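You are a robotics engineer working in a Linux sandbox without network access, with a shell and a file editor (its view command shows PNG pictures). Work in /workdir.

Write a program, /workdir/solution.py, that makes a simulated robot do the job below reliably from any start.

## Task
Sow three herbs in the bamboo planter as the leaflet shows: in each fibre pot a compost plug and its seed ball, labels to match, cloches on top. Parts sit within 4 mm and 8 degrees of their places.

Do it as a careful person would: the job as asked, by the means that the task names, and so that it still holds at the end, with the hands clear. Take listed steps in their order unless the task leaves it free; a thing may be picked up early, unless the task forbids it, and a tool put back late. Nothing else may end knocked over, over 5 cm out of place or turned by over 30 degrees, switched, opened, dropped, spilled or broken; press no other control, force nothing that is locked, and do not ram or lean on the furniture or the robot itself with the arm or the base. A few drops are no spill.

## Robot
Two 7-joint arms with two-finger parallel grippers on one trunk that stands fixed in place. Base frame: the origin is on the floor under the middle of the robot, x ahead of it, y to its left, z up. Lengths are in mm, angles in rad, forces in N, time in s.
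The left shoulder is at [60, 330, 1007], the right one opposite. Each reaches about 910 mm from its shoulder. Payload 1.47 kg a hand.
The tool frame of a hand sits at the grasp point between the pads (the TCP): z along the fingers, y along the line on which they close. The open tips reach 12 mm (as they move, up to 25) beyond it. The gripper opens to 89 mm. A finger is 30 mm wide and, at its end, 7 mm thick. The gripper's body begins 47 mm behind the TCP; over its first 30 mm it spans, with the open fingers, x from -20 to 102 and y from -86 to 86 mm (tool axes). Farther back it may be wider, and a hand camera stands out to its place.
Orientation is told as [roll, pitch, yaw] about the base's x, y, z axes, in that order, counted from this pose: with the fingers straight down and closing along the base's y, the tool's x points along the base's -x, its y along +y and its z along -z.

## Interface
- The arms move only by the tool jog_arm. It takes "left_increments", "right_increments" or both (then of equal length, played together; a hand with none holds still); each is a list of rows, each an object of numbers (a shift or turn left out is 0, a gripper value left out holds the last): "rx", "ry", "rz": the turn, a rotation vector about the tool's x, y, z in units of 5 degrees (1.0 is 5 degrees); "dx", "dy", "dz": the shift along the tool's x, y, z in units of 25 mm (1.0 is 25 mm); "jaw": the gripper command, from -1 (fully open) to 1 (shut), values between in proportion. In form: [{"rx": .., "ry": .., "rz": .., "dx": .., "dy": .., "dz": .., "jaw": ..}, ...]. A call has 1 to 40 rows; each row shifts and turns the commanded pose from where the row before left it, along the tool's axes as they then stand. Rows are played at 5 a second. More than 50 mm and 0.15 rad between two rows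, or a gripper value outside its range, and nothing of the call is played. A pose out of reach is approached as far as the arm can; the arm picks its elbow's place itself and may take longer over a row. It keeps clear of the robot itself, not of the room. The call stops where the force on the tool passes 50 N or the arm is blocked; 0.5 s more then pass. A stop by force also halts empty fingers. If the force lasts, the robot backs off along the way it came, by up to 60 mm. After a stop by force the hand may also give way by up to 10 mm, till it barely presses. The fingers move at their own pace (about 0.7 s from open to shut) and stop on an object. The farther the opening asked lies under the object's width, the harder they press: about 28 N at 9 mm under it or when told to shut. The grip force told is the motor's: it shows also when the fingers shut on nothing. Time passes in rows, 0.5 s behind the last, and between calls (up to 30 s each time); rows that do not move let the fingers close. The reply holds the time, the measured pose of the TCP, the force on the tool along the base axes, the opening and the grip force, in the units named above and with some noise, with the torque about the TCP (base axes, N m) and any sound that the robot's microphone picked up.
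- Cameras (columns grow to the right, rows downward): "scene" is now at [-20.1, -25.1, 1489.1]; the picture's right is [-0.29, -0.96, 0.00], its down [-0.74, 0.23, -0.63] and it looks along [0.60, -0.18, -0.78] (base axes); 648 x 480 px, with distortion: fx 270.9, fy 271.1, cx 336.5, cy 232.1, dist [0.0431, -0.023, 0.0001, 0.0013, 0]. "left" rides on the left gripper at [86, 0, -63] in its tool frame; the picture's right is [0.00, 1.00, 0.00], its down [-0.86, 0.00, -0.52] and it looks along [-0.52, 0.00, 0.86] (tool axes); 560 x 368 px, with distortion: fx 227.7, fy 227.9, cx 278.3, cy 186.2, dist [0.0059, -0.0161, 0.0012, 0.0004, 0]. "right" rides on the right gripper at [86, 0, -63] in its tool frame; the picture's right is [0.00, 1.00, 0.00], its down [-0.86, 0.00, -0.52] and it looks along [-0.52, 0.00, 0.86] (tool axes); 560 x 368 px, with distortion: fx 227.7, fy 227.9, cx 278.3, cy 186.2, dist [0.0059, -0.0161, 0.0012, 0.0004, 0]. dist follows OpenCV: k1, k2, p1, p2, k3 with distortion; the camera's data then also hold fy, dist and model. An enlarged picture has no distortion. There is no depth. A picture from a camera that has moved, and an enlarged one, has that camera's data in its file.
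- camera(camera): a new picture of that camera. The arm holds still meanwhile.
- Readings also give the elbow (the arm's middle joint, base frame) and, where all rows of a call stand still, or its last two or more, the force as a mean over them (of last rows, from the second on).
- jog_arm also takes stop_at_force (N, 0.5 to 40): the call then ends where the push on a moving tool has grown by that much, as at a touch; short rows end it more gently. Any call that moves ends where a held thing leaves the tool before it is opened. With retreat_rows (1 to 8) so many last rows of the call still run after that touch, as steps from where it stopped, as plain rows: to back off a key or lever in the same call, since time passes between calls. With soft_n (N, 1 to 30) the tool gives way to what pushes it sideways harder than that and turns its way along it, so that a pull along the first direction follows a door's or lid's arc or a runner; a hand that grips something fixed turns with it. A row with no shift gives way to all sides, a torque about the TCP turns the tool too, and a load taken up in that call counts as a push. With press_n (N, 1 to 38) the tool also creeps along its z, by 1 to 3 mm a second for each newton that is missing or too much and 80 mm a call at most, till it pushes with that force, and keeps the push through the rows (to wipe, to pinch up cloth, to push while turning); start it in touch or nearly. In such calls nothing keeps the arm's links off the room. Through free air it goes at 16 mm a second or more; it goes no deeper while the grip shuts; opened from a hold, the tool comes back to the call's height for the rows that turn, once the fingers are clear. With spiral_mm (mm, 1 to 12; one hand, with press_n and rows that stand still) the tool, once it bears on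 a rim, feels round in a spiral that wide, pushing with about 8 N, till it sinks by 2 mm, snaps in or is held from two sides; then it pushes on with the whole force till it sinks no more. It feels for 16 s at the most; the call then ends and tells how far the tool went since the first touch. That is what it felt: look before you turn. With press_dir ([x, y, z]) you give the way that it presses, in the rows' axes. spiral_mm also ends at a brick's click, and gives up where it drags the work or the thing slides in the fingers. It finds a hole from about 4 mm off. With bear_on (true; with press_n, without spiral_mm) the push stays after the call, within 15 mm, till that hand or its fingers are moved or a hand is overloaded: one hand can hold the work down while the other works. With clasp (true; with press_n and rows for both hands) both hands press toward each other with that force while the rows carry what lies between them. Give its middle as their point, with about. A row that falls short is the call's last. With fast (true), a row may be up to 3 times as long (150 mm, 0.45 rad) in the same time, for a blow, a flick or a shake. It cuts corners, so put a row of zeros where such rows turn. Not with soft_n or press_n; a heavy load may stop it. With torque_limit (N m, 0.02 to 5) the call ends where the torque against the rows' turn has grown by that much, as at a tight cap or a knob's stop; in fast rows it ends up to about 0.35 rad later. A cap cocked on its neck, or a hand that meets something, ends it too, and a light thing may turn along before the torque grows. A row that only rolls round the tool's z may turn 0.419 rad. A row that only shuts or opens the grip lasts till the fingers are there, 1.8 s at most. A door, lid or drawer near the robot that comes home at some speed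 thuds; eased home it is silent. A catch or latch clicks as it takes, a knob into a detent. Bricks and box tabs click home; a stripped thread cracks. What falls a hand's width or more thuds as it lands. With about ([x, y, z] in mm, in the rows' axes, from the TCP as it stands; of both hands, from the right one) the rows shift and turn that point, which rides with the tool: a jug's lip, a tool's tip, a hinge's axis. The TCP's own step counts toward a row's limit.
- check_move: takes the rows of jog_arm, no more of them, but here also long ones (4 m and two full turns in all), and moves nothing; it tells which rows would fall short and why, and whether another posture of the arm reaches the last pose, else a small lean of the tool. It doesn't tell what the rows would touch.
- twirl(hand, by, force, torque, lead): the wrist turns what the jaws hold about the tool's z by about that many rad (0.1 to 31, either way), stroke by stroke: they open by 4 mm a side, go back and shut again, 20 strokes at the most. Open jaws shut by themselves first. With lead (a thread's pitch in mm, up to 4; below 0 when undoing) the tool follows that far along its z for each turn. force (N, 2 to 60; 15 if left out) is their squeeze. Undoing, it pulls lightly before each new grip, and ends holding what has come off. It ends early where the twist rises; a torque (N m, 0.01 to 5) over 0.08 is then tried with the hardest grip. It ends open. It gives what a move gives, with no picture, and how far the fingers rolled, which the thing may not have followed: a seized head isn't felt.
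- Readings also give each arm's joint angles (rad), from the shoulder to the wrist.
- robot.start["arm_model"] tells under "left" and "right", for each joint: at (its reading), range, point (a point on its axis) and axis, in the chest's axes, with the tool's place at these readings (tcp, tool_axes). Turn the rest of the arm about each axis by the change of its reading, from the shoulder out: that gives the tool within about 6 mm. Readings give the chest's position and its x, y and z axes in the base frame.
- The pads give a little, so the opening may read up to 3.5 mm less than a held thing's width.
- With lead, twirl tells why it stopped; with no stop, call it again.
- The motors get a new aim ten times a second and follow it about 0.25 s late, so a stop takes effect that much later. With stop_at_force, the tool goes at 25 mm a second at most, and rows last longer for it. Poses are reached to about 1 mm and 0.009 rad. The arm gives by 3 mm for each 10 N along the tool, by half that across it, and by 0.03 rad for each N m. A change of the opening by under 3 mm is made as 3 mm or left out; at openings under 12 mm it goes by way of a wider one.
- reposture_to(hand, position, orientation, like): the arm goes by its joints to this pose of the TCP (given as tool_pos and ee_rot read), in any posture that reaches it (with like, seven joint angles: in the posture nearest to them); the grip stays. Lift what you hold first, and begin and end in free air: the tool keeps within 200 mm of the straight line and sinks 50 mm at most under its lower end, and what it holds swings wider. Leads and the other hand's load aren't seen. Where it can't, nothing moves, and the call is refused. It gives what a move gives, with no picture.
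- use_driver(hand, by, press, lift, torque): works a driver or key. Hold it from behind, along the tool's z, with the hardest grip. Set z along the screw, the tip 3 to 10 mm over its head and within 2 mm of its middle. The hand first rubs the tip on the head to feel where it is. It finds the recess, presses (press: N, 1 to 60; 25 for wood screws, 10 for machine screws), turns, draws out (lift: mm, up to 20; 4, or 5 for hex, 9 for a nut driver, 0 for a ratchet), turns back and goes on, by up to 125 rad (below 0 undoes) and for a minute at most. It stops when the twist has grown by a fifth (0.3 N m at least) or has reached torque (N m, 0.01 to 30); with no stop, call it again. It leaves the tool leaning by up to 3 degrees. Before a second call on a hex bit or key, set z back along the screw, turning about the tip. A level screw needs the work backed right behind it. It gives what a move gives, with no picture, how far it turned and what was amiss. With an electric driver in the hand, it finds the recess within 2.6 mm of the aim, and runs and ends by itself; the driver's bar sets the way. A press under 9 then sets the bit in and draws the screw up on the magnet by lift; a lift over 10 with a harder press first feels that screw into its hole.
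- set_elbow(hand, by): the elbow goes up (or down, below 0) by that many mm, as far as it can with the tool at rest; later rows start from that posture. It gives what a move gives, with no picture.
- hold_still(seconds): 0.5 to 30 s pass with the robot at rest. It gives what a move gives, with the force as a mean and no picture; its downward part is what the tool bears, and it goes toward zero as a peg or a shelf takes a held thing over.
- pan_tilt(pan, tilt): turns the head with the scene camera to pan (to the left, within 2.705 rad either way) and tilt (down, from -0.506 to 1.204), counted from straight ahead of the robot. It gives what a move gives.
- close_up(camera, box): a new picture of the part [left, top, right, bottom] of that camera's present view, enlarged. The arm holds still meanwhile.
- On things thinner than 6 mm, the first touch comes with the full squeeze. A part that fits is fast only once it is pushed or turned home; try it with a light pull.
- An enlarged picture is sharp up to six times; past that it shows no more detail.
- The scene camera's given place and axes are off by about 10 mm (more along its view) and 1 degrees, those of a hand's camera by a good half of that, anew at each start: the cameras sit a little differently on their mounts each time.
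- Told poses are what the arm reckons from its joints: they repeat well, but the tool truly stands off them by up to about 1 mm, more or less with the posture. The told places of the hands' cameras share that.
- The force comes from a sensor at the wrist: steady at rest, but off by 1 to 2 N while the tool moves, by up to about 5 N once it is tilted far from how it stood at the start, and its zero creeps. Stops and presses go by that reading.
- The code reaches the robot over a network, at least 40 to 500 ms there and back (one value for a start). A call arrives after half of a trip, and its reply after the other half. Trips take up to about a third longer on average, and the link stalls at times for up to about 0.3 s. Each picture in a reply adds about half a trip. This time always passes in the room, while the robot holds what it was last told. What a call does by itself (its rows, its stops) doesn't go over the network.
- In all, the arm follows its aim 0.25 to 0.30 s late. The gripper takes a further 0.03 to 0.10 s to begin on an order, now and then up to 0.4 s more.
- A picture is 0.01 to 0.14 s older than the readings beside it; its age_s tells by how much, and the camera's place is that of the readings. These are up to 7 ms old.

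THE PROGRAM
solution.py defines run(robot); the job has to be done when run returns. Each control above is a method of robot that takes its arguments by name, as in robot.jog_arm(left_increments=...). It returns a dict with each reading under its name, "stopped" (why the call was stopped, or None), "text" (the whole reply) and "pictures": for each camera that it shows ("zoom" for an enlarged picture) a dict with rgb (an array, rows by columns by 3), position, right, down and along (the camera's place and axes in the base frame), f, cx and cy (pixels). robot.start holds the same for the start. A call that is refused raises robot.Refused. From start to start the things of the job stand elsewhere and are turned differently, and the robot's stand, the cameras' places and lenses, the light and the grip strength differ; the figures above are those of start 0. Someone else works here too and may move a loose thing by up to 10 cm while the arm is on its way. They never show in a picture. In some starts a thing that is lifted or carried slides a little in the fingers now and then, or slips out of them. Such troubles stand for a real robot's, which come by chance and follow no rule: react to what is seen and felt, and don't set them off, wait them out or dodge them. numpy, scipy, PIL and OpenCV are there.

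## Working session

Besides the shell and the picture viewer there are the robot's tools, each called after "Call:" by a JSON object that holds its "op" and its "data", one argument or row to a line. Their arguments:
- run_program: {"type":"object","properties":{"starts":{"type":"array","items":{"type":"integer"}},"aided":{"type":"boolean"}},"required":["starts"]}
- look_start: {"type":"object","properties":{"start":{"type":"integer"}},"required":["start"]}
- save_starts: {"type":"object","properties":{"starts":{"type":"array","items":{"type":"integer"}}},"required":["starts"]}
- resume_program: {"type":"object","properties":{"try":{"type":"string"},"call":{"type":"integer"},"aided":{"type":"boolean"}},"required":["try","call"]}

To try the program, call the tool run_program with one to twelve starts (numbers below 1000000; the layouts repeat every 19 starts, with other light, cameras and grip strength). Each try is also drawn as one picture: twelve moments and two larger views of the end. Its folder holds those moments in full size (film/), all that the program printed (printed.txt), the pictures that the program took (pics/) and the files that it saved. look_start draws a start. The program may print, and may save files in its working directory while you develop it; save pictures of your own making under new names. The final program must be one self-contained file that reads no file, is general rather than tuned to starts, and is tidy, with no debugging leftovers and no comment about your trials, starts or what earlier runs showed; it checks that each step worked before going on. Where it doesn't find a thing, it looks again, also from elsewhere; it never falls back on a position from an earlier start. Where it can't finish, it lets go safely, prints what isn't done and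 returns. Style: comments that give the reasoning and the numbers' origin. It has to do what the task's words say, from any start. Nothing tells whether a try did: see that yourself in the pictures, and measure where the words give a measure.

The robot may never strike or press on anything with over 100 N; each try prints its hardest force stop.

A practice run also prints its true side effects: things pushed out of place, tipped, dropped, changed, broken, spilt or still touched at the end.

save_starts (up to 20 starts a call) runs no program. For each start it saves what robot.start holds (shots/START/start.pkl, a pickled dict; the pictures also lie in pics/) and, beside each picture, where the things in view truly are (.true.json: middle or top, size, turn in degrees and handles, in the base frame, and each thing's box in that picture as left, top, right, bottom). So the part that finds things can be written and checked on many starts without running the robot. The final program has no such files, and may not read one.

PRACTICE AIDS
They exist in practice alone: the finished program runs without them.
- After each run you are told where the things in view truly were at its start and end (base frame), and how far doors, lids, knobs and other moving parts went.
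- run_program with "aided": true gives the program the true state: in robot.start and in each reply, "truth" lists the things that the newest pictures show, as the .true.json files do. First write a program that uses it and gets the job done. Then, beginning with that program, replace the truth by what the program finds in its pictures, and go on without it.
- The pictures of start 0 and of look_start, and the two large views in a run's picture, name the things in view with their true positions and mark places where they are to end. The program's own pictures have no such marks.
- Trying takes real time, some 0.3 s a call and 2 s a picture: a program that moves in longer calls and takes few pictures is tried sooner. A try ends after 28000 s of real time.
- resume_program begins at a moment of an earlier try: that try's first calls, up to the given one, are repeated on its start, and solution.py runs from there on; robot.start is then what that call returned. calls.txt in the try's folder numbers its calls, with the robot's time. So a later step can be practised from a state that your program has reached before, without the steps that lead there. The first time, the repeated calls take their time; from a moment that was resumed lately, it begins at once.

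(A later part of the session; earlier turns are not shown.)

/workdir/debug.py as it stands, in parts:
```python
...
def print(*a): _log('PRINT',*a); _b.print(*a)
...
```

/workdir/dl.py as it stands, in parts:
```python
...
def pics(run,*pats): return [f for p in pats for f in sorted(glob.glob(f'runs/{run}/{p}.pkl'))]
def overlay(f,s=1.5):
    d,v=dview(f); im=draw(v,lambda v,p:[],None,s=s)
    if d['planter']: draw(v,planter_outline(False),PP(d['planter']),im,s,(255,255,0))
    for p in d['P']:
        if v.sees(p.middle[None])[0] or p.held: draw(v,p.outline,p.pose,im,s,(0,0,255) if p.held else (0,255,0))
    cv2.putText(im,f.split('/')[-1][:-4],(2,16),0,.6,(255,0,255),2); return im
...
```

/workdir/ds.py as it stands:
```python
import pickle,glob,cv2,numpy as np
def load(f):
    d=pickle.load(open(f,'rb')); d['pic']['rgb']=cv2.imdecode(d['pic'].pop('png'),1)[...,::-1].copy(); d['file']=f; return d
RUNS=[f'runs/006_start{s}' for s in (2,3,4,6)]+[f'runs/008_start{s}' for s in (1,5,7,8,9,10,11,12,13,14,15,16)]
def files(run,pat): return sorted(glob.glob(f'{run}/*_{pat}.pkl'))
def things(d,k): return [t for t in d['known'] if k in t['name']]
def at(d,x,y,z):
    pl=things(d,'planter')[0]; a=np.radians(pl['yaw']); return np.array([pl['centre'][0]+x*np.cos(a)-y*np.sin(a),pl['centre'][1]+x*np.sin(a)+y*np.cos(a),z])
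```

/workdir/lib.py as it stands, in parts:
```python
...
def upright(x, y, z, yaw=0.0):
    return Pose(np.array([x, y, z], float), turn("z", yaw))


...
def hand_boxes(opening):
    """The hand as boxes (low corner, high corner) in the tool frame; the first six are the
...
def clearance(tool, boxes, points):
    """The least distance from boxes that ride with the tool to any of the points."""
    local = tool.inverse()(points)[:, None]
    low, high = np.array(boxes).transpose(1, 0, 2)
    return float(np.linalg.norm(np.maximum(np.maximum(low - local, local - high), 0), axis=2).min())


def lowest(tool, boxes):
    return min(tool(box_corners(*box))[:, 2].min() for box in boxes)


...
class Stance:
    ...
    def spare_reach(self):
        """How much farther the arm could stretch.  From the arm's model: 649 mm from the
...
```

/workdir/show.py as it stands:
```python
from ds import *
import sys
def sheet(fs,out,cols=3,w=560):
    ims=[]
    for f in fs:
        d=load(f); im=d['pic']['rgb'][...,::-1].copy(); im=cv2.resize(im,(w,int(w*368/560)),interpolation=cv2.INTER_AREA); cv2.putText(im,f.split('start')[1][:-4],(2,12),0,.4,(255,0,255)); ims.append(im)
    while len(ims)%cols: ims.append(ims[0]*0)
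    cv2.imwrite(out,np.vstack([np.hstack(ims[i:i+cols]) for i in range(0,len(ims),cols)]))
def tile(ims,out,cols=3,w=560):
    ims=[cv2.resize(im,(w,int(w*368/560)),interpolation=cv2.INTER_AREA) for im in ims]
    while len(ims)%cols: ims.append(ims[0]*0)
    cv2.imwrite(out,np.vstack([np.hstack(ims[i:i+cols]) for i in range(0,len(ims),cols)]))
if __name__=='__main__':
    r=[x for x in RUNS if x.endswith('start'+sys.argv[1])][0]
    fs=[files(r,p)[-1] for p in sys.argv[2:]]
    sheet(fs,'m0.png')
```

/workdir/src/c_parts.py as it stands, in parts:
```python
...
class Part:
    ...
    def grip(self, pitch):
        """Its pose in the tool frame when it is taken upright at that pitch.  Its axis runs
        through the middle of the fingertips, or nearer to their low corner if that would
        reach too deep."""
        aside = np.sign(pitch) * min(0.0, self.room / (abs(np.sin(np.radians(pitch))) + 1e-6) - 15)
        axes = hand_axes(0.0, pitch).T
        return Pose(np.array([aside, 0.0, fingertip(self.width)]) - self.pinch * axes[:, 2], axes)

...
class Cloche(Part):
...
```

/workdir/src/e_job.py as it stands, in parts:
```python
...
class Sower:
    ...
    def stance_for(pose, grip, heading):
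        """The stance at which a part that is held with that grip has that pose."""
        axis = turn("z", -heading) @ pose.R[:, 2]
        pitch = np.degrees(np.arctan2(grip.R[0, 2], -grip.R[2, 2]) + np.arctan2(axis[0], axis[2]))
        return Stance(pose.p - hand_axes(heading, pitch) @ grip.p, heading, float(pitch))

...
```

Call:
{"op": "run_program", "data": {
  "starts": [51,52,53,54,55,56,57,58,59,60,61,62]
}}

```text
start 51: the program ran to its end; ended at 505 s after 287 calls; force stops 0; side effects: none; picture: runs/040_start51/film.png
truly, at the start (base frame, mm): bamboo planter middle [691.0, -211.0, 757.0], turned -46.0 degrees; fibre pot middle [396.0, -176.0, 769.0], turned -44.0 degrees; compost plug middle [342.0, -106.0, 761.0], turned -73.0 degrees; red seed ball middle [553.0, -280.0, 761.0], turned -45.0 degrees; red basil label middle [653.0, -349.0, 794.0], turned -29.0 degrees; clear cloche middle [734.0, -481.0, 780.0], turned -36.0 degrees; fibre pot middle [476.0, -104.0, 769.0], turned -55.0 degrees; compost plug middle [392.0, -47.0, 761.0], turned -49.0 degrees; yellow seed ball middle [482.0, -210.0, 761.0], turned -45.0 degrees; yellow dill label middle [697.0, -373.0, 794.0], turned -29.0 degrees; clear cloche middle [813.0, -389.0, 780.0], turned -62.0 degrees; fibre pot middle [539.0, -27.0, 769.0], turned -69.0 degrees; compost plug middle [415.0, 36.0, 761.0], turned -33.0 degrees; blue seed ball middle [518.0, -245.0, 761.0], turned -45.0 degrees; blue parsley label middle [609.0, -325.0, 794.0], turned -29.0 degrees; clear cloche middle [908.0, -480.0, 780.0], turned -59.0 degrees
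truly, at the end (base frame, mm): bamboo planter middle [691.0, -211.0, 757.0], turned -46.0 degrees; fibre pot middle [622.0, -155.0, 777.0], turned -43.0 degrees; compost plug middle [683.0, -218.0, 772.0], turned -72.0 degrees; red seed ball middle [623.0, -155.0, 791.0], turned -15.0 degrees; red basil label middle [664.0, -116.0, 794.0], turned -46.0 degrees; clear cloche middle [684.0, -218.0, 814.0], turned -36.0 degrees; fibre pot middle [744.0, -282.0, 777.0], turned -56.0 degrees; compost plug middle [745.0, -283.0, 772.0], turned -49.0 degrees; yellow seed ball middle [683.0, -219.0, 791.0], turned -45.0 degrees; yellow dill label middle [725.0, -179.0, 794.0], turned -46.0 degrees; clear cloche middle [623.0, -154.0, 814.0], turned -77.0 degrees; fibre pot middle [682.0, -218.0, 777.0], turned -68.0 degrees; compost plug middle [623.0, -155.0, 772.0], turned -29.0 degrees; blue seed ball middle [744.0, -282.0, 791.0], turned -29.0 degrees; blue parsley label middle [785.0, -243.0, 794.0], turned -46.0 degrees; clear cloche middle [744.0, -283.0, 814.0], turned -89.0 degrees

start 52: the program ran to its end; ended at 528 s after 300 calls; force stops 0; side effects: none; picture: runs/040_start52/film.png
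truly, at the start (base frame, mm): bamboo planter middle [674.0, -219.0, 757.0], turned -29.0 degrees; fibre pot middle [417.0, -172.0, 769.0], turned -26.0 degrees; compost plug middle [321.0, -36.0, 761.0], turned -45.0 degrees; red seed ball middle [542.0, -309.0, 761.0], turned -39.0 degrees; red basil label middle [651.0, -395.0, 794.0], turned -42.0 degrees; clear cloche middle [748.0, -528.0, 780.0], turned -47.0 degrees; fibre pot middle [475.0, -86.0, 769.0], turned -42.0 degrees; compost plug middle [398.0, -57.0, 761.0], turned -59.0 degrees; yellow seed ball middle [464.0, -246.0, 761.0], turned -39.0 degrees; yellow dill label middle [688.0, -428.0, 794.0], turned -42.0 degrees; clear cloche middle [876.0, -348.0, 780.0], turned -37.0 degrees; fibre pot middle [580.0, -15.0, 769.0], turned -23.0 degrees; compost plug middle [440.0, 43.0, 761.0], turned -62.0 degrees; blue seed ball middle [503.0, -278.0, 761.0], turned -39.0 degrees; blue parsley label middle [614.0, -361.0, 794.0], turned -42.0 degrees; clear cloche middle [889.0, -485.0, 780.0], turned -30.0 degrees
truly, at the end (base frame, mm): bamboo planter middle [674.0, -219.0, 757.0], turned -29.0 degrees; fibre pot middle [593.0, -186.0, 777.0], turned -26.0 degrees; compost plug middle [592.0, -185.0, 772.0], turned -44.0 degrees; red seed ball middle [593.0, -185.0, 791.0], turned -69.0 degrees; red basil label middle [620.0, -137.0, 794.0], turned -29.0 degrees; clear cloche middle [669.0, -229.0, 814.0], turned -47.0 degrees; fibre pot middle [669.0, -228.0, 777.0], turned -43.0 degrees; compost plug middle [745.0, -272.0, 772.0], turned -67.0 degrees; yellow seed ball middle [669.0, -229.0, 791.0], turned -39.0 degrees; yellow dill label middle [697.0, -179.0, 794.0], turned -29.0 degrees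; clear cloche middle [592.0, -185.0, 814.0], turned -52.0 degrees; fibre pot middle [746.0, -271.0, 777.0], turned -23.0 degrees; compost plug middle [670.0, -229.0, 772.0], turned -63.0 degrees; blue seed ball middle [744.0, -272.0, 791.0], turned -39.0 degrees; blue parsley label middle [774.0, -221.0, 794.0], turned -29.0 degrees; clear cloche middle [746.0, -272.0, 814.0], turned -45.0 degrees
Station 3: the compost plug is not where it was.

start 53: the program ran to its end; ended at 500 s after 271 calls; force stops 0; side effects: none; picture: runs/040_start53/film.png
truly, at the start (base frame, mm): bamboo planter middle [666.0, -225.0, 757.0], turned -50.0 degrees; fibre pot middle [402.0, -151.0, 769.0], turned -19.0 degrees; compost plug middle [323.0, -93.0, 761.0], turned -37.0 degrees; red seed ball middle [532.0, -315.0, 761.0], turned -42.0 degrees; red basil label middle [647.0, -368.0, 794.0], turned -47.0 degrees; clear cloche middle [760.0, -516.0, 780.0], turned -30.0 degrees; fibre pot middle [485.0, -105.0, 769.0], turned -43.0 degrees; compost plug middle [398.0, -39.0, 761.0], turned -51.0 degrees; yellow seed ball middle [458.0, -249.0, 761.0], turned -42.0 degrees; yellow dill label middle [681.0, -405.0, 794.0], turned -47.0 degrees; clear cloche middle [847.0, -342.0, 780.0], turned -54.0 degrees; fibre pot middle [536.0, -9.0, 769.0], turned -54.0 degrees; compost plug middle [504.0, 77.0, 761.0], turned -22.0 degrees; blue seed ball middle [495.0, -282.0, 761.0], turned -42.0 degrees; blue parsley label middle [613.0, -332.0, 794.0], turned -47.0 degrees; clear cloche middle [908.0, -457.0, 780.0], turned -56.0 degrees
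truly, at the end (base frame, mm): bamboo planter middle [666.0, -225.0, 757.0], turned -50.0 degrees; fibre pot middle [600.0, -165.0, 777.0], turned -20.0 degrees; compost plug middle [599.0, -166.0, 772.0], turned -34.0 degrees; red seed ball middle [600.0, -166.0, 791.0], turned -41.0 degrees; red basil label middle [644.0, -129.0, 794.0], turned -50.0 degrees; clear cloche middle [656.0, -233.0, 814.0], turned -31.0 degrees; fibre pot middle [714.0, -299.0, 777.0], turned -59.0 degrees; compost plug middle [714.0, -299.0, 772.0], turned -52.0 degrees; yellow seed ball middle [657.0, -232.0, 791.0], turned -42.0 degrees; yellow dill label middle [702.0, -194.0, 794.0], turned -50.0 degrees; clear cloche middle [601.0, -165.0, 814.0], turned -81.0 degrees; fibre pot middle [657.0, -232.0, 777.0], turned -57.0 degrees; compost plug middle [658.0, -232.0, 772.0], turned -24.0 degrees; blue seed ball middle [715.0, -300.0, 791.0], turned -43.0 degrees; blue parsley label middle [757.0, -263.0, 794.0], turned -50.0 degrees; clear cloche middle [714.0, -299.0, 814.0], turned -86.0 degrees

start 54: the program ran to its end; ended at 578 s after 270 calls; force stops 0; side effects: none; picture: runs/040_start54/film.png
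truly, at the start (base frame, mm): bamboo planter middle [649.0, -228.0, 757.0], turned -57.0 degrees; fibre pot middle [388.0, -159.0, 769.0], turned -48.0 degrees; compost plug middle [335.0, -97.0, 761.0], turned -51.0 degrees; red seed ball middle [543.0, -303.0, 761.0], turned -38.0 degrees; red basil label middle [638.0, -406.0, 794.0], turned -43.0 degrees; clear cloche middle [756.0, -507.0, 780.0], turned -54.0 degrees; fibre pot middle [482.0, -105.0, 769.0], turned -45.0 degrees; compost plug middle [418.0, -71.0, 761.0], turned -45.0 degrees; yellow seed ball middle [464.0, -241.0, 761.0], turned -38.0 degrees; yellow dill label middle [674.0, -440.0, 794.0], turned -43.0 degrees; clear cloche middle [792.0, -381.0, 780.0], turned -57.0 degrees; fibre pot middle [522.0, -14.0, 769.0], turned -43.0 degrees; compost plug middle [479.0, 56.0, 761.0], turned -32.0 degrees; blue seed ball middle [504.0, -272.0, 761.0], turned -38.0 degrees; blue parsley label middle [601.0, -373.0, 794.0], turned -43.0 degrees; clear cloche middle [857.0, -557.0, 780.0], turned -29.0 degrees
truly, at the end (base frame, mm): bamboo planter middle [649.0, -229.0, 757.0], turned -57.0 degrees; fibre pot middle [592.0, -160.0, 777.0], turned -48.0 degrees; compost plug middle [592.0, -161.0, 772.0], turned -49.0 degrees; red seed ball middle [592.0, -161.0, 791.0], turned -22.0 degrees; red basil label middle [639.0, -131.0, 794.0], turned -57.0 degrees; clear cloche middle [639.0, -234.0, 814.0], turned -69.0 degrees; fibre pot middle [688.0, -309.0, 777.0], turned -45.0 degrees; compost plug middle [689.0, -309.0, 772.0], turned -45.0 degrees; yellow seed ball middle [640.0, -235.0, 791.0], turned -38.0 degrees; yellow dill label middle [688.0, -204.0, 794.0], turned -57.0 degrees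; clear cloche middle [592.0, -160.0, 814.0], turned -87.0 degrees; fibre pot middle [641.0, -235.0, 777.0], turned -44.0 degrees; compost plug middle [641.0, -234.0, 772.0], turned -32.0 degrees; blue seed ball middle [689.0, -309.0, 791.0], turned -38.0 degrees; blue parsley label middle [736.0, -278.0, 794.0], turned -57.0 degrees; clear cloche middle [688.0, -307.0, 814.0], turned -59.0 degrees
Station 2: the fibre pot is not where it was.

start 55: the program ran to its end; ended at 608 s after 310 calls; force stops 0; side effects: none; picture: runs/040_start55/film.png
truly, at the start (base frame, mm): bamboo planter middle [684.0, -216.0, 757.0], turned -50.0 degrees; fibre pot middle [366.0, -121.0, 769.0], turned -41.0 degrees; compost plug middle [329.0, -39.0, 761.0], turned -54.0 degrees; red seed ball middle [548.0, -289.0, 761.0], turned -46.0 degrees; red basil label middle [668.0, -376.0, 794.0], turned -42.0 degrees; clear cloche middle [751.0, -529.0, 780.0], turned -42.0 degrees; fibre pot middle [489.0, -99.0, 769.0], turned -39.0 degrees; compost plug middle [413.0, -60.0, 761.0], turned -52.0 degrees; yellow seed ball middle [479.0, -217.0, 761.0], turned -46.0 degrees; yellow dill label middle [706.0, -409.0, 794.0], turned -42.0 degrees; clear cloche middle [864.0, -355.0, 780.0], turned -53.0 degrees; fibre pot middle [567.0, -45.0, 769.0], turned -44.0 degrees; compost plug middle [482.0, 53.0, 761.0], turned -43.0 degrees; blue seed ball middle [514.0, -253.0, 761.0], turned -46.0 degrees; blue parsley label middle [631.0, -342.0, 794.0], turned -42.0 degrees; clear cloche middle [907.0, -473.0, 780.0], turned -57.0 degrees
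truly, at the end (base frame, mm): bamboo planter middle [684.0, -216.0, 757.0], turned -50.0 degrees; fibre pot middle [620.0, -155.0, 777.0], turned -11.0 degrees; compost plug middle [620.0, -154.0, 772.0], turned -57.0 degrees; red seed ball middle [620.0, -154.0, 791.0], turned -31.0 degrees; red basil label middle [663.0, -120.0, 794.0], turned -50.0 degrees; clear cloche middle [677.0, -222.0, 814.0], turned -57.0 degrees; fibre pot middle [676.0, -222.0, 777.0], turned -39.0 degrees; compost plug middle [733.0, -290.0, 772.0], turned -55.0 degrees; yellow seed ball middle [677.0, -224.0, 791.0], turned -46.0 degrees; yellow dill label middle [720.0, -186.0, 794.0], turned -50.0 degrees; clear cloche middle [620.0, -154.0, 814.0], turned -81.0 degrees; fibre pot middle [733.0, -290.0, 777.0], turned -74.0 degrees; compost plug middle [677.0, -223.0, 772.0], turned -42.0 degrees; blue seed ball middle [733.0, -291.0, 791.0], turned -46.0 degrees; blue parsley label middle [777.0, -254.0, 794.0], turned -50.0 degrees; clear cloche middle [732.0, -290.0, 814.0], turned -87.0 degrees

start 56: the program ran to its end; ended at 528 s after 294 calls; force stops 0; side effects: none; picture: runs/040_start56/film.png
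truly, at the start (base frame, mm): bamboo planter middle [655.0, -230.0, 757.0], turned -34.0 degrees; fibre pot middle [402.0, -157.0, 769.0], turned -45.0 degrees; compost plug middle [338.0, -109.0, 761.0], turned -60.0 degrees; red seed ball middle [523.0, -291.0, 761.0], turned -40.0 degrees; red basil label middle [640.0, -403.0, 794.0], turned -42.0 degrees; clear cloche middle [756.0, -521.0, 780.0], turned -54.0 degrees; fibre pot middle [473.0, -89.0, 769.0], turned -42.0 degrees; compost plug middle [401.0, -37.0, 761.0], turned -63.0 degrees; yellow seed ball middle [447.0, -227.0, 761.0], turned -40.0 degrees; yellow dill label middle [676.0, -436.0, 794.0], turned -42.0 degrees; clear cloche middle [842.0, -346.0, 780.0], turned -36.0 degrees; fibre pot middle [540.0, -29.0, 769.0], turned -44.0 degrees; compost plug middle [478.0, 28.0, 761.0], turned -72.0 degrees; blue seed ball middle [485.0, -259.0, 761.0], turned -40.0 degrees; blue parsley label middle [603.0, -369.0, 794.0], turned -42.0 degrees; clear cloche middle [914.0, -462.0, 780.0], turned -21.0 degrees
truly, at the end (base frame, mm): bamboo planter middle [655.0, -230.0, 757.0], turned -34.0 degrees; fibre pot middle [577.0, -189.0, 777.0], turned -45.0 degrees; compost plug middle [579.0, -190.0, 772.0], turned -60.0 degrees; red seed ball middle [578.0, -190.0, 791.0], turned -69.0 degrees; red basil label middle [608.0, -143.0, 794.0], turned -34.0 degrees; clear cloche middle [648.0, -239.0, 814.0], turned -68.0 degrees; fibre pot middle [650.0, -240.0, 777.0], turned -43.0 degrees; compost plug middle [648.0, -240.0, 772.0], turned -64.0 degrees; yellow seed ball middle [648.0, -240.0, 791.0], turned -40.0 degrees; yellow dill label middle [681.0, -192.0, 795.0], turned -34.0 degrees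; clear cloche middle [575.0, -190.0, 814.0], turned -51.0 degrees; fibre pot middle [722.0, -289.0, 777.0], turned -75.0 degrees; compost plug middle [722.0, -288.0, 772.0], turned -76.0 degrees; blue seed ball middle [723.0, -288.0, 791.0], turned -41.0 degrees; blue parsley label middle [754.0, -241.0, 794.0], turned -34.0 degrees; clear cloche middle [722.0, -288.0, 814.0], turned -37.0 degrees

start 57: the program ran to its end; ended at 495 s after 275 calls; force stops 0; side effects: none; picture: runs/040_start57/film.png
truly, at the start (base frame, mm): bamboo planter middle [674.0, -210.0, 757.0], turned -43.0 degrees; fibre pot middle [415.0, -159.0, 769.0], turned -40.0 degrees; compost plug middle [337.0, -95.0, 761.0], turned -16.0 degrees; red seed ball middle [547.0, -326.0, 761.0], turned -36.0 degrees; red basil label middle [666.0, -356.0, 794.0], turned -44.0 degrees; clear cloche middle [720.0, -494.0, 780.0], turned -43.0 degrees; fibre pot middle [475.0, -88.0, 769.0], turned -46.0 degrees; compost plug middle [404.0, -31.0, 761.0], turned -44.0 degrees; yellow seed ball middle [466.0, -267.0, 761.0], turned -36.0 degrees; yellow dill label middle [702.0, -391.0, 794.0], turned -44.0 degrees; clear cloche middle [826.0, -371.0, 780.0], turned -29.0 degrees; fibre pot middle [633.0, 6.0, 769.0], turned -67.0 degrees; compost plug middle [471.0, 27.0, 761.0], turned -17.0 degrees; blue seed ball middle [506.0, -297.0, 761.0], turned -36.0 degrees; blue parsley label middle [630.0, -322.0, 794.0], turned -44.0 degrees; clear cloche middle [847.0, -565.0, 780.0], turned -40.0 degrees
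truly, at the end (base frame, mm): bamboo planter middle [674.0, -210.0, 757.0], turned -43.0 degrees; fibre pot middle [603.0, -159.0, 777.0], turned -39.0 degrees; compost plug middle [603.0, -158.0, 772.0], turned -16.0 degrees; red seed ball middle [602.0, -158.0, 791.0], turned -36.0 degrees; red basil label middle [641.0, -117.0, 794.0], turned -43.0 degrees; clear cloche middle [666.0, -217.0, 814.0], turned -43.0 degrees; fibre pot middle [666.0, -219.0, 777.0], turned -16.0 degrees; compost plug middle [667.0, -218.0, 772.0], turned -44.0 degrees; yellow seed ball middle [667.0, -217.0, 791.0], turned -37.0 degrees; yellow dill label middle [706.0, -177.0, 794.0], turned -43.0 degrees; clear cloche middle [602.0, -158.0, 814.0], turned -59.0 degrees; fibre pot middle [732.0, -278.0, 777.0], turned -66.0 degrees; compost plug middle [732.0, -279.0, 772.0], turned -18.0 degrees; blue seed ball middle [732.0, -278.0, 791.0], turned -36.0 degrees; blue parsley label middle [771.0, -235.0, 794.0], turned -43.0 degrees; clear cloche middle [730.0, -278.0, 814.0], turned -56.0 degrees

start 58: the program ran to its end; ended at 510 s after 293 calls; force stops 0; side effects: none; picture: runs/040_start58/film.png
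truly, at the start (base frame, mm): bamboo planter middle [675.0, -230.0, 757.0], turned -47.0 degrees; fibre pot middle [362.0, -131.0, 769.0], turned -35.0 degrees; compost plug middle [315.0, -64.0, 761.0], turned -23.0 degrees; red seed ball middle [555.0, -277.0, 761.0], turned -31.0 degrees; red basil label middle [649.0, -365.0, 794.0], turned -45.0 degrees; clear cloche middle [747.0, -478.0, 780.0], turned -50.0 degrees; fibre pot middle [450.0, -68.0, 769.0], turned -31.0 degrees; compost plug middle [389.0, -17.0, 761.0], turned -42.0 degrees; yellow seed ball middle [470.0, -225.0, 761.0], turned -31.0 degrees; yellow dill label middle [684.0, -401.0, 794.0], turned -45.0 degrees; clear cloche middle [818.0, -401.0, 780.0], turned -51.0 degrees; fibre pot middle [550.0, -27.0, 769.0], turned -31.0 degrees; compost plug middle [479.0, 78.0, 761.0], turned -43.0 degrees; blue seed ball middle [512.0, -251.0, 761.0], turned -31.0 degrees; blue parsley label middle [614.0, -330.0, 794.0], turned -45.0 degrees; clear cloche middle [842.0, -550.0, 780.0], turned -50.0 degrees
truly, at the end (base frame, mm): bamboo planter middle [675.0, -230.0, 757.0], turned -47.0 degrees; fibre pot middle [608.0, -174.0, 777.0], turned -34.0 degrees; compost plug middle [607.0, -174.0, 772.0], turned -26.0 degrees; red seed ball middle [607.0, -175.0, 791.0], turned 21.0 degrees; red basil label middle [649.0, -135.0, 794.0], turned -47.0 degrees; clear cloche middle [667.0, -237.0, 814.0], turned -65.0 degrees; fibre pot middle [666.0, -239.0, 777.0], turned -30.0 degrees; compost plug middle [727.0, -304.0, 772.0], turned -39.0 degrees; yellow seed ball middle [668.0, -238.0, 791.0], turned -31.0 degrees; yellow dill label middle [709.0, -198.0, 794.0], turned -47.0 degrees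; clear cloche middle [606.0, -173.0, 814.0], turned -65.0 degrees; fibre pot middle [726.0, -304.0, 777.0], turned -29.0 degrees; compost plug middle [667.0, -238.0, 772.0], turned -35.0 degrees; blue seed ball middle [728.0, -303.0, 791.0], turned -31.0 degrees; blue parsley label middle [770.0, -263.0, 794.0], turned -47.0 degrees; clear cloche middle [727.0, -303.0, 814.0], turned -79.0 degrees
Station 1: the red label slipped out of the fingers.

start 59: the program ran to its end; ended at 510 s after 281 calls; force stops 0; side effects: none; picture: runs/040_start59/film.png
truly, at the start (base frame, mm): bamboo planter middle [650.0, -238.0, 757.0], turned -51.0 degrees; fibre pot middle [393.0, -155.0, 769.0], turned -65.0 degrees; compost plug middle [311.0, -63.0, 761.0], turned -13.0 degrees; red seed ball middle [531.0, -322.0, 761.0], turned -44.0 degrees; red basil label middle [626.0, -399.0, 794.0], turned -52.0 degrees; clear cloche middle [736.0, -513.0, 780.0], turned -48.0 degrees; fibre pot middle [475.0, -97.0, 769.0], turned -37.0 degrees; compost plug middle [407.0, -55.0, 761.0], turned -38.0 degrees; yellow seed ball middle [459.0, -253.0, 761.0], turned -44.0 degrees; yellow dill label middle [657.0, -438.0, 794.0], turned -52.0 degrees; clear cloche middle [848.0, -357.0, 780.0], turned -48.0 degrees; fibre pot middle [542.0, -25.0, 769.0], turned -34.0 degrees; compost plug middle [487.0, 55.0, 761.0], turned -9.0 degrees; blue seed ball middle [495.0, -288.0, 761.0], turned -44.0 degrees; blue parsley label middle [595.0, -360.0, 794.0], turned -52.0 degrees; clear cloche middle [867.0, -540.0, 780.0], turned -28.0 degrees
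truly, at the end (base frame, mm): bamboo planter middle [650.0, -238.0, 757.0], turned -51.0 degrees; fibre pot middle [586.0, -178.0, 777.0], turned -64.0 degrees; compost plug middle [587.0, -176.0, 772.0], turned -12.0 degrees; red seed ball middle [588.0, -178.0, 791.0], turned -28.0 degrees; red basil label middle [629.0, -142.0, 794.0], turned -51.0 degrees; clear cloche middle [642.0, -246.0, 814.0], turned -63.0 degrees; fibre pot middle [698.0, -314.0, 777.0], turned -36.0 degrees; compost plug middle [698.0, -314.0, 772.0], turned -36.0 degrees; yellow seed ball middle [642.0, -245.0, 791.0], turned -44.0 degrees; yellow dill label middle [685.0, -211.0, 794.0], turned -51.0 degrees; clear cloche middle [587.0, -176.0, 814.0], turned -78.0 degrees; fibre pot middle [642.0, -245.0, 777.0], turned -34.0 degrees; compost plug middle [643.0, -246.0, 772.0], turned -7.0 degrees; blue seed ball middle [698.0, -313.0, 791.0], turned -29.0 degrees; blue parsley label middle [740.0, -278.0, 794.0], turned -51.0 degrees; clear cloche middle [698.0, -314.0, 814.0], turned -43.0 degrees

start 60: the program ran to its end; ended at 621 s after 350 calls; force stops 0; side effects: none; picture: runs/040_start60/film.png
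truly, at the start (base frame, mm): bamboo planter middle [659.0, -210.0, 757.0], turned -38.0 degrees; fibre pot middle [410.0, -175.0, 769.0], turned -47.0 degrees; compost plug middle [315.0, -103.0, 761.0], turned -37.0 degrees; red seed ball middle [547.0, -286.0, 761.0], turned -28.0 degrees; red basil label middle [650.0, -374.0, 794.0], turned -42.0 degrees; clear cloche middle [742.0, -470.0, 780.0], turned -43.0 degrees; fibre pot middle [481.0, -94.0, 769.0], turned -35.0 degrees; compost plug middle [379.0, -71.0, 761.0], turned -55.0 degrees; yellow seed ball middle [459.0, -239.0, 761.0], turned -28.0 degrees; yellow dill label middle [687.0, -407.0, 794.0], turned -42.0 degrees; clear cloche middle [803.0, -366.0, 780.0], turned -19.0 degrees; fibre pot middle [565.0, 23.0, 769.0], turned -71.0 degrees; compost plug middle [448.0, 67.0, 761.0], turned -58.0 degrees; blue seed ball middle [503.0, -263.0, 761.0], turned -28.0 degrees; blue parsley label middle [613.0, -340.0, 794.0], turned -42.0 degrees; clear cloche middle [895.0, -510.0, 780.0], turned -22.0 degrees
truly, at the end (base frame, mm): bamboo planter middle [659.0, -210.0, 757.0], turned -38.0 degrees; fibre pot middle [652.0, -220.0, 777.0], turned -48.0 degrees; compost plug middle [651.0, -220.0, 772.0], turned -35.0 degrees; red seed ball middle [582.0, -165.0, 791.0], turned 2.0 degrees; red basil label middle [619.0, -119.0, 794.0], turned -38.0 degrees; clear cloche middle [652.0, -219.0, 814.0], turned -43.0 degrees; fibre pot middle [721.0, -273.0, 777.0], turned -35.0 degrees; compost plug middle [720.0, -274.0, 772.0], turned -89.0 degrees; yellow seed ball middle [651.0, -220.0, 791.0], turned -28.0 degrees; yellow dill label middle [686.0, -174.0, 794.0], turned -38.0 degrees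; clear cloche middle [583.0, -165.0, 814.0], turned -50.0 degrees; fibre pot middle [583.0, -164.0, 777.0], turned -71.0 degrees; compost plug middle [582.0, -165.0, 772.0], turned -150.0 degrees; blue seed ball middle [721.0, -274.0, 791.0], turned -28.0 degrees; blue parsley label middle [758.0, -228.0, 794.0], turned -38.0 degrees; clear cloche middle [720.0, -273.0, 814.0], turned -37.0 degrees
Station 2: the compost plug slipped out of the fingers.

start 61: the program ran to its end; ended at 538 s after 290 calls; force stops 0; side effects: none; picture: runs/040_start61/film.png
truly, at the start (base frame, mm): bamboo planter middle [662.0, -196.0, 757.0], turned -45.0 degrees; fibre pot middle [392.0, -155.0, 769.0], turned -44.0 degrees; compost plug middle [321.0, -102.0, 761.0], turned -60.0 degrees; red seed ball middle [542.0, -341.0, 761.0], turned -47.0 degrees; red basil label middle [646.0, -406.0, 794.0], turned -64.0 degrees; clear cloche middle [766.0, -523.0, 780.0], turned -59.0 degrees; fibre pot middle [452.0, -85.0, 769.0], turned -40.0 degrees; compost plug middle [369.0, -44.0, 761.0], turned -66.0 degrees; yellow seed ball middle [474.0, -267.0, 761.0], turned -47.0 degrees; yellow dill label middle [668.0, -451.0, 794.0], turned -64.0 degrees; clear cloche middle [822.0, -352.0, 780.0], turned -57.0 degrees; fibre pot middle [558.0, 35.0, 769.0], turned -52.0 degrees; compost plug middle [464.0, 52.0, 761.0], turned -30.0 degrees; blue seed ball middle [508.0, -304.0, 761.0], turned -47.0 degrees; blue parsley label middle [624.0, -361.0, 794.0], turned -64.0 degrees; clear cloche middle [855.0, -473.0, 780.0], turned -42.0 degrees
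truly, at the end (base frame, mm): bamboo planter middle [662.0, -196.0, 757.0], turned -45.0 degrees; fibre pot middle [592.0, -143.0, 777.0], turned -44.0 degrees; compost plug middle [592.0, -144.0, 772.0], turned -60.0 degrees; red seed ball middle [592.0, -143.0, 791.0], turned -48.0 degrees; red basil label middle [631.0, -102.0, 794.0], turned -45.0 degrees; clear cloche middle [654.0, -204.0, 814.0], turned -59.0 degrees; fibre pot middle [717.0, -267.0, 777.0], turned -10.0 degrees; compost plug middle [654.0, -205.0, 772.0], turned -61.0 degrees; yellow seed ball middle [655.0, -204.0, 791.0], turned -47.0 degrees; yellow dill label middle [695.0, -162.0, 794.0], turned -45.0 degrees; clear cloche middle [592.0, -143.0, 814.0], turned -87.0 degrees; fibre pot middle [655.0, -205.0, 777.0], turned -52.0 degrees; compost plug middle [717.0, -267.0, 772.0], turned -30.0 degrees; blue seed ball middle [717.0, -266.0, 791.0], turned -47.0 degrees; blue parsley label middle [757.0, -226.0, 794.0], turned -45.0 degrees; clear cloche middle [716.0, -266.0, 814.0], turned -72.0 degrees

start 62: the program ran to its end; ended at 557 s after 333 calls; force stops 0; side effects: none; picture: runs/040_start62/film.png
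truly, at the start (base frame, mm): bamboo planter middle [661.0, -236.0, 757.0], turned -56.0 degrees; fibre pot middle [401.0, -163.0, 769.0], turned -74.0 degrees; compost plug middle [332.0, -100.0, 761.0], turned -69.0 degrees; red seed ball middle [523.0, -323.0, 761.0], turned -45.0 degrees; red basil label middle [626.0, -393.0, 794.0], turned -48.0 degrees; clear cloche middle [746.0, -492.0, 780.0], turned -47.0 degrees; fibre pot middle [492.0, -119.0, 769.0], turned -37.0 degrees; compost plug middle [376.0, -37.0, 761.0], turned -45.0 degrees; yellow seed ball middle [452.0, -252.0, 761.0], turned -45.0 degrees; yellow dill label middle [659.0, -430.0, 794.0], turned -48.0 degrees; clear cloche middle [855.0, -355.0, 780.0], turned -39.0 degrees; fibre pot middle [604.0, 12.0, 769.0], turned -55.0 degrees; compost plug middle [519.0, 75.0, 761.0], turned -23.0 degrees; blue seed ball middle [487.0, -288.0, 761.0], turned -45.0 degrees; blue parsley label middle [592.0, -356.0, 794.0], turned -48.0 degrees; clear cloche middle [837.0, -564.0, 780.0], turned -51.0 degrees
truly, at the end (base frame, mm): bamboo planter middle [661.0, -236.0, 757.0], turned -57.0 degrees; fibre pot middle [604.0, -169.0, 777.0], turned -75.0 degrees; compost plug middle [701.0, -316.0, 772.0], turned -71.0 degrees; red seed ball middle [603.0, -170.0, 791.0], turned -45.0 degrees; red basil label middle [651.0, -138.0, 794.0], turned -56.0 degrees; clear cloche middle [651.0, -243.0, 814.0], turned -47.0 degrees; fibre pot middle [699.0, -316.0, 777.0], turned -37.0 degrees; compost plug middle [602.0, -169.0, 772.0], turned -45.0 degrees; yellow seed ball middle [652.0, -243.0, 791.0], turned -45.0 degrees; yellow dill label middle [699.0, -212.0, 795.0], turned -56.0 degrees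; clear cloche middle [602.0, -169.0, 814.0], turned -69.0 degrees; fibre pot middle [651.0, -242.0, 777.0], turned -55.0 degrees; compost plug middle [652.0, -242.0, 772.0], turned -21.0 degrees; blue seed ball middle [700.0, -316.0, 791.0], turned -45.0 degrees; blue parsley label middle [747.0, -285.0, 795.0], turned -56.0 degrees; clear cloche middle [890.0, -580.0, 780.0], turned -48.0 degrees
Station 3: the cloche is not where it was.
The hand finds no cloche that it can get at.
The hand finds no cloche that it can get at.
Not done: the cloche at station 3.
```

```bash
cd /workdir && python sm.py 040; grep -E "PLAN cloche|STRAY|PRINT" runs/040_start62/log.txt | cut -c1-200;  grep -hE "PLAN cloche" runs/040_start5[1356]/log.txt | cut -c1-200; cat meas.py | head -40
```

```text
start51 n 15 pot:0.5/0 plug:1.1/1 ball:1.1/0 label:1.2/2 cloche:1.2/2 centre 0 notdone 0
start52 n 15 pot:1.0/0 plug:1.5/1 ball:2.6/0 label:1.4/2 cloche:1.3/2 centre 1 notdone 0
      69:3: compost plug is not where it was. | 79:Plug [431 -96 738] 0
start53 n 15 pot:0.7/1 plug:1.4/1 ball:1.6/0 label:1.8/3 cloche:1.2/1 centre 0 notdone 0
start54 n 15 pot:1.0/0 plug:0.9/1 ball:1.4/0 label:1.7/3 cloche:0.8/0 centre 0 notdone 0
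      39:2: fibre pot is not where it was. | 48:Pot [599  -9 739] 0
start55 n 15 pot:1.1/1 plug:0.8/1 ball:1.6/0 label:1.4/2 cloche:1.1/1 centre 0 notdone 0
start56 n 15 pot:1.3/0 plug:0.8/1 ball:2.6/0 label:0.9/1 cloche:1.0/1 centre 2 notdone 0
start57 n 15 pot:1.7/1 plug:0.6/1 ball:1.0/0 label:1.0/2 cloche:0.6/1 centre 1 notdone 0
start58 n 15 pot:2.5/1 plug:1.3/1 ball:2.0/0 label:1.4/2 cloche:1.2/1 centre 0 notdone 0
      174:1: red label slipped out of fingers. | 184:Label [ 647 -365  746] 2
start59 n 15 pot:1.4/0 plug:0.6/1 ball:1.0/0 label:2.4/3 cloche:0.9/1 centre 1 notdone 0
start60 n 15 pot:1.4/0 plug:1.5/1 ball:1.6/0 label:1.6/3 cloche:1.5/1 centre 0 notdone 0
      93:2: compost plug slipped out of fingers. | 104:Plug [416  33 753] 80
start61 n 15 pot:1.3/1 plug:1.2/1 ball:0.8/0 label:1.5/2 cloche:1.6/0 centre 1 notdone 0
start62 n 15 pot:1.3/0 plug:1.3/1 ball:1.4/0 label:1.2/2 cloche:1.1/1 centre 1 notdone 1
      284:3: cloche is not where it was. | 305:The hand finds no cloche that it can get at.
[244 395s] PLAN cloche 0 [ 857. -355.  737.] Cloche tilt 0 take 150 30 put 120 30 [ 600. -168.  866.] True
[261 422s] PLAN cloche 1 [ 747. -496.  737.] Cloche tilt 0 take 120 10 put 120 10 [ 653. -246.  864.] True
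[280 452s] PLAN cloche 2 [ 837. -564.  737.] Cloche tilt 0 take 150 30 put 120 30 [ 699. -315.  866.] True
[284 460s] PRINT Station 3: the cloche is not where it was.
[292 473s] STRAY False
[296 480s] STRAY False
[300 487s] STRAY False
[305 496s] STRAY False
[305 496s] PRINT The hand finds no cloche that it can get at.
[310 508s] STRAY False
[314 516s] STRAY False
[318 525s] STRAY False
[322 532s] STRAY False
[326 540s] STRAY False
[331 549s] STRAY False
[331 549s] PRINT The hand finds no cloche that it can get at.
[333 557s] PRINT Not done: the cloche at station 3.
[237 419s] PLAN cloche 0 [ 815. -390.  738.] Cloche tilt 0 take 150 20 put 135 20 [ 624. -158.  867.] True
[253 445s] PLAN cloche 1 [ 737. -484.  738.] Cloche tilt 0 take 135 5 put 135 5 [ 684. -220.  865.] True
[270 474s] PLAN cloche 2 [ 911. -481.  738.] Cloche tilt 0 take 165 45 put 135 45 [ 738. -277.  867.] True
[221 408s] PLAN cloche 0 [ 848. -342.  738.] Cloche tilt 0 take 165 25 put 135 25 [ 600. -167.  867.] True
[238 438s] PLAN cloche 1 [ 761. -516.  738.] Cloche tilt 0 take 135 15 put 135 15 [ 660. -235.  867.] True
[254 468s] PLAN cloche 2 [ 911. -458.  738.] Cloche tilt 0 take 165 45 put 135 45 [ 709. -293.  867.] True
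[260 505s] PLAN cloche 0 [ 865. -355.  738.] Cloche tilt 0 take 165 30 put 135 30 [ 619. -154.  868.] True
[275 536s] PLAN cloche 1 [ 753. -528.  738.] Cloche tilt 0 take 150 10 put 135 10 [ 680. -226.  866.] True
[293 572s] PLAN cloche 2 [ 909. -471.  738.] Cloche tilt 0 take 165 45 put 135 45 [ 727. -284.  867.] True
[244 437s] PLAN cloche 0 [ 843. -346.  739.] Cloche tilt 0 take 165 25 put 150 25 [ 577. -191.  868.] True
[258 462s] PLAN cloche 1 [ 757. -526.  739.] Cloche tilt 0 take 165 10 put 150 10 [ 653. -242.  866.] True
[277 495s] PLAN cloche 2 [ 917. -464.  739.] Cloche tilt 0 take 165 45 put 150 45 [ 715. -284.  867.] True
from ds import *
from base import project
def col(d,P,r=3):
    u,v=project(d['pic'],P).round().astype(int); return np.median(d['pic']['rgb'][max(v-r,0):v+r+1,max(u-r,0):u+r+1].reshape(-1,3),0)
def lc(c): return f"{c[0]:3.0f},{c[1]:3.0f},{c[2]:3.0f}"
print('run planter table | red yellow blue | knob plug | scene-med')
ims=[]
for r in RUNS:
    d=load(files(r,'cal0')[0]); o=[np.mean([col(d,at(d,x,30,774)) for x in(-100,-44,44,100)],0),col(d,at(d,-40,-85,740))]
    for i,k in enumerate(['red seed','yellow seed','blue seed']):
        d=load(files(r,f'ball{i}_pre_z')[0]); im=d['pic']['rgb']; u,v=project(d['pic'],things(d,k)[0]['centre']).astype(int); w=im[max(v-35,0):v+35,u-35:u+35].reshape(-1,3).astype(float); s=np.ptp(w,axis=1)/w.sum(1); o.append(np.median(w[s>np.percentile(s,92)],0))
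    d=load(files(r,'survey_z')[0]); o.append(np.median(d['pic']['rgb'][200:400,200:450].reshape(-1,3),0))
    print(r[-2:],' | '.join(lc(c) for c in o))
    ims.append(cv2.resize(d['pic']['rgb'][...,::-1],None,fx=.7,fy=.7,interpolation=cv2.INTER_AREA))
cv2.imwrite('m0.png',np.vstack([np.hstack(ims[i:i+4]) for i in range(0,16,4)]))
```

```bash
cd /workdir && ls runs/040_start62/*search* | head -3; grep -E "^\[(28[4-9]|29[0-9]|30[0-5]) .*move" runs/040_start62/log.txt | cut -c1-70; python - <<'E'
from dl import *
fs=pics('040_start62','*search*')[:9]; tile([overlay(f,1.0) for f in fs],'m0.png',3,500)
E
```

```text
runs/040_start62/070_search.pkl
runs/040_start62/071_search.pkl
runs/040_start62/072_search.pkl
[285 461s]   move [ 834.7 -564.6  887. ] 150 30.3 top 887 {'pace': 15.
[286 467s]   move [ 601.3 -275.1  947. ] 41 0 top 947 {'pace': 40.0} e
[288 469s]   move [ 624.1 -301.9  947.2] 41 0 top 947 {'pace': 40.0} e
[291 473s]   move [ 578.4 -248.9  947. ] 41 0 top 947 {'pace': 40.0} e
[293 478s]   move [ 603.  -142.3  961. ] 124 20 top 961 {'pace': 40.0}
[295 480s]   move [ 544.6 -181.   961.3] 124 20 top 961 {'pace': 40.0}
[297 485s]   move [ 598.6 -235.2  997. ] 214 25 top 997 {'pace': 40.0}
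[299 487s]   move [ 637.3 -293.5  997.2] 214 25 top 997 {'pace': 40.0}
[301 492s]   move [ 595.  -289.2  997.3] 284 0 top 997 {'pace': 40.0} 
[302 494s]   move [ 595.  -289.2  971. ] 284 0 top 971 {'pace': 10.0, 
[304 496s]   move [ 663.  -272.8  971. ] 284 0 top 971 {'pace': 40.0} 
```

View /workdir/m0.png

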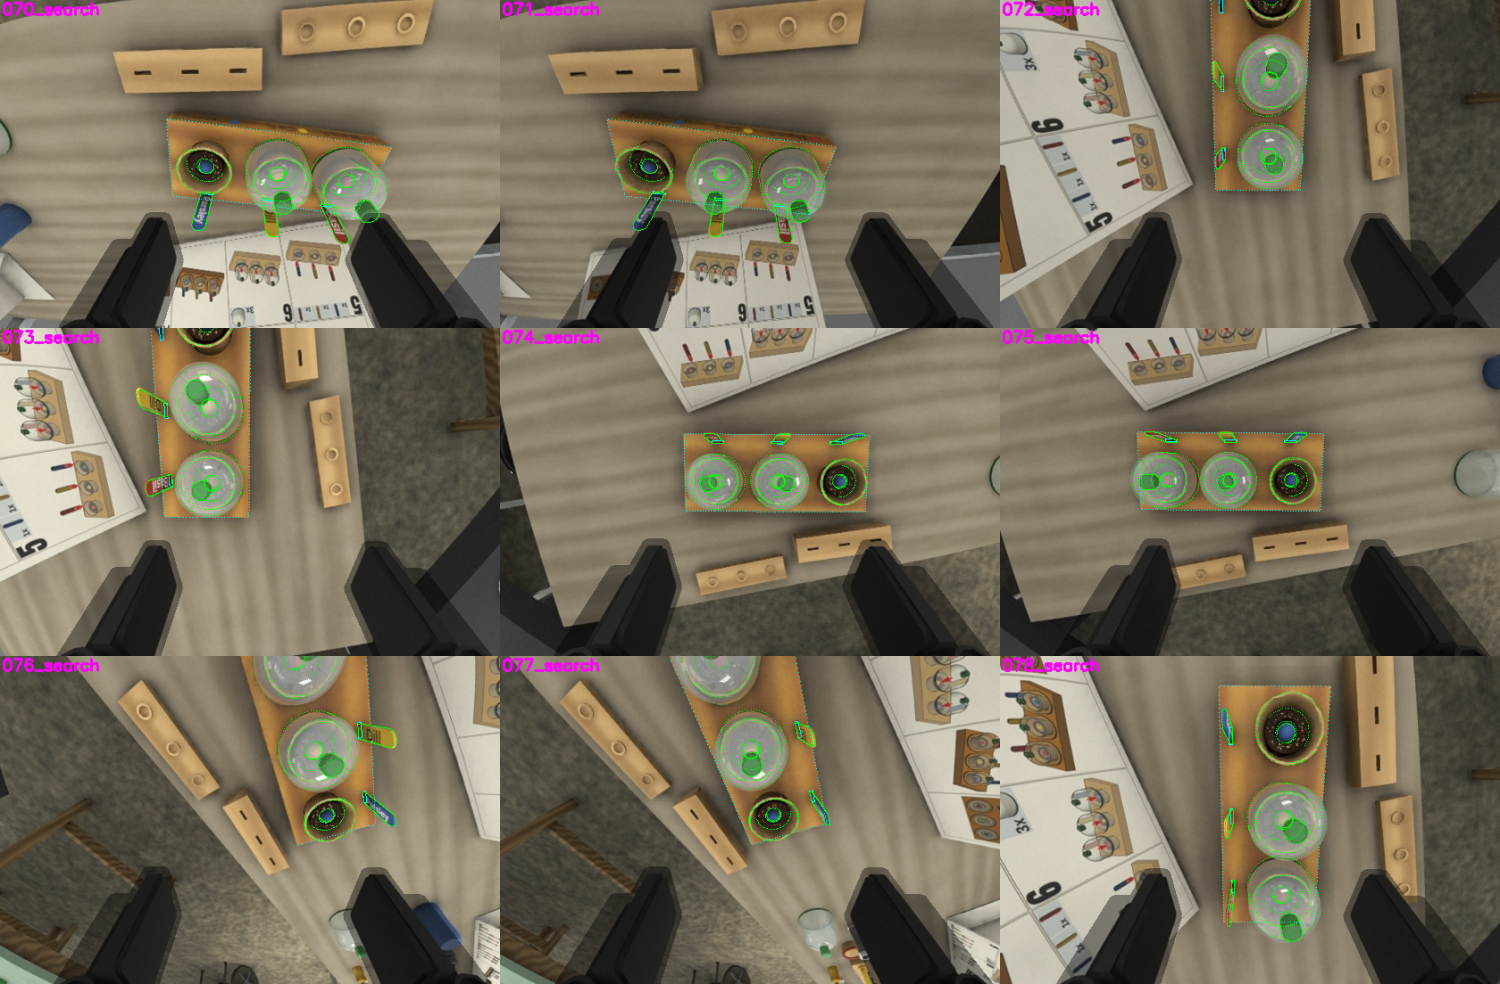

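```bash
cd /workdir && cat x_reach.py | head -30; cat x_drag.py | head -12; python - <<'E'
from dv import *
c=Cloche(None,upright(0,0,740))
for pitch in range(30,95,5):
    out=[]
    for z in (740,774,869):
        best=0
        for r in range(700,1100,2):
            pose=upright(60+r,-330,z); s=Sower.stance_for(pose,c.grip(pitch),180.0)
            if s.spare_reach()>10: best=r
        out.append(best)
    s=Sower.stance_for(upright(900,-330,740),c.grip(pitch),180.0)
    print(pitch,out,round(lowest(s.pose,hand_boxes(44)[2:])-740), round(clearance(s.pose,hand_boxes(17),upright(900,-330,740)(c.dome)),1))
E
```

```text
def _exp(robot):
    w=restore(robot); arm,table=w.arm,w.table
    pts=table.obstacles()
    for d in (360,460,560,660):
        p=np.r_[SHOULDER[:2]+d*np.array([np.cos(.6),np.sin(.6)]),850.]
        for rel in (35,70,110,145,180,215,250,290,325):
            row=[]
            for pitch in (-35,60):
                s0=Stance(p+30*UP,34.4+rel,0); s=Stance(p,34.4+rel,pitch)
                if s.spare_reach()<5: row.append(f'{pitch}: far'); continue
                if min(w.room(x,44,pts) for x in [s0]+s0.steps_to(s,20))<15: row.append(f'{pitch}: room'); continue
                try: w.travel(s0)
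                except Setback as e: row.append(f'{pitch}: travel {e} {np.round(_S["rep"]["right_joint angles"],1)}'); arm.take_home_posture(); continue
                ok=arm.move(s); rep=_S['rep']
                row.append(f'{pitch}: {"ok " if ok else "BAD"} e{np.linalg.norm(arm.tool.p-s.p):.0f} a{np.degrees(Rotation.from_matrix(arm.tool.R@s.pose.R.T).magnitude()):.0f} elbow z {rep["right_elbow"][2]:.0f} q {np.round(rep["right_joint angles"],1)}')
                arm.move(s0)
            _log('REACH',d,rel,' | '.join(row))
_run=_exp

def _exp(robot):
    w=restore(robot); arm,table=w.arm,w.table
    st=_ST
    part=min(table.like(Plug,None),key=lambda p:table.miss(p,st)); pot=table.placed(Pot,st)
    def meas():
        arm.set_jaws(52.)
        v=arm.look(part.middle,210.); w.watch_planter(v); table.try_seat([v],part,st); table.try_seat([v],pot,st)
        S=table.seat(part,st).inverse(); _log('MEAS plug',S(part.middle)[:2],'pot',S(pot.middle)[:2],round(pot.pose.tilt,1))
    top=arm.stance
    meas()
    for goal in ([0,0],[0,3],[3,0],[0,0],[0,-3],[0,0]):
30 [828, 828, 814] 79 2.3
35 [846, 846, 834] 79 2.3
40 [860, 860, 854] 78 2.3
45 [872, 874, 870] 77 2.4
50 [882, 886, 884] 76 2.4
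55 [890, 894, 896] 75 2.4
60 [894, 900, 904] 74 2.3
65 [894, 902, 910] 73 2.3
70 [894, 902, 914] 71 2.3
75 [888, 898, 914] 68 2.3
80 [888, 890, 910] 59 2.3
85 [896, 898, 904] 45 2.3
90 [900, 906, 910] 29 2.3
```

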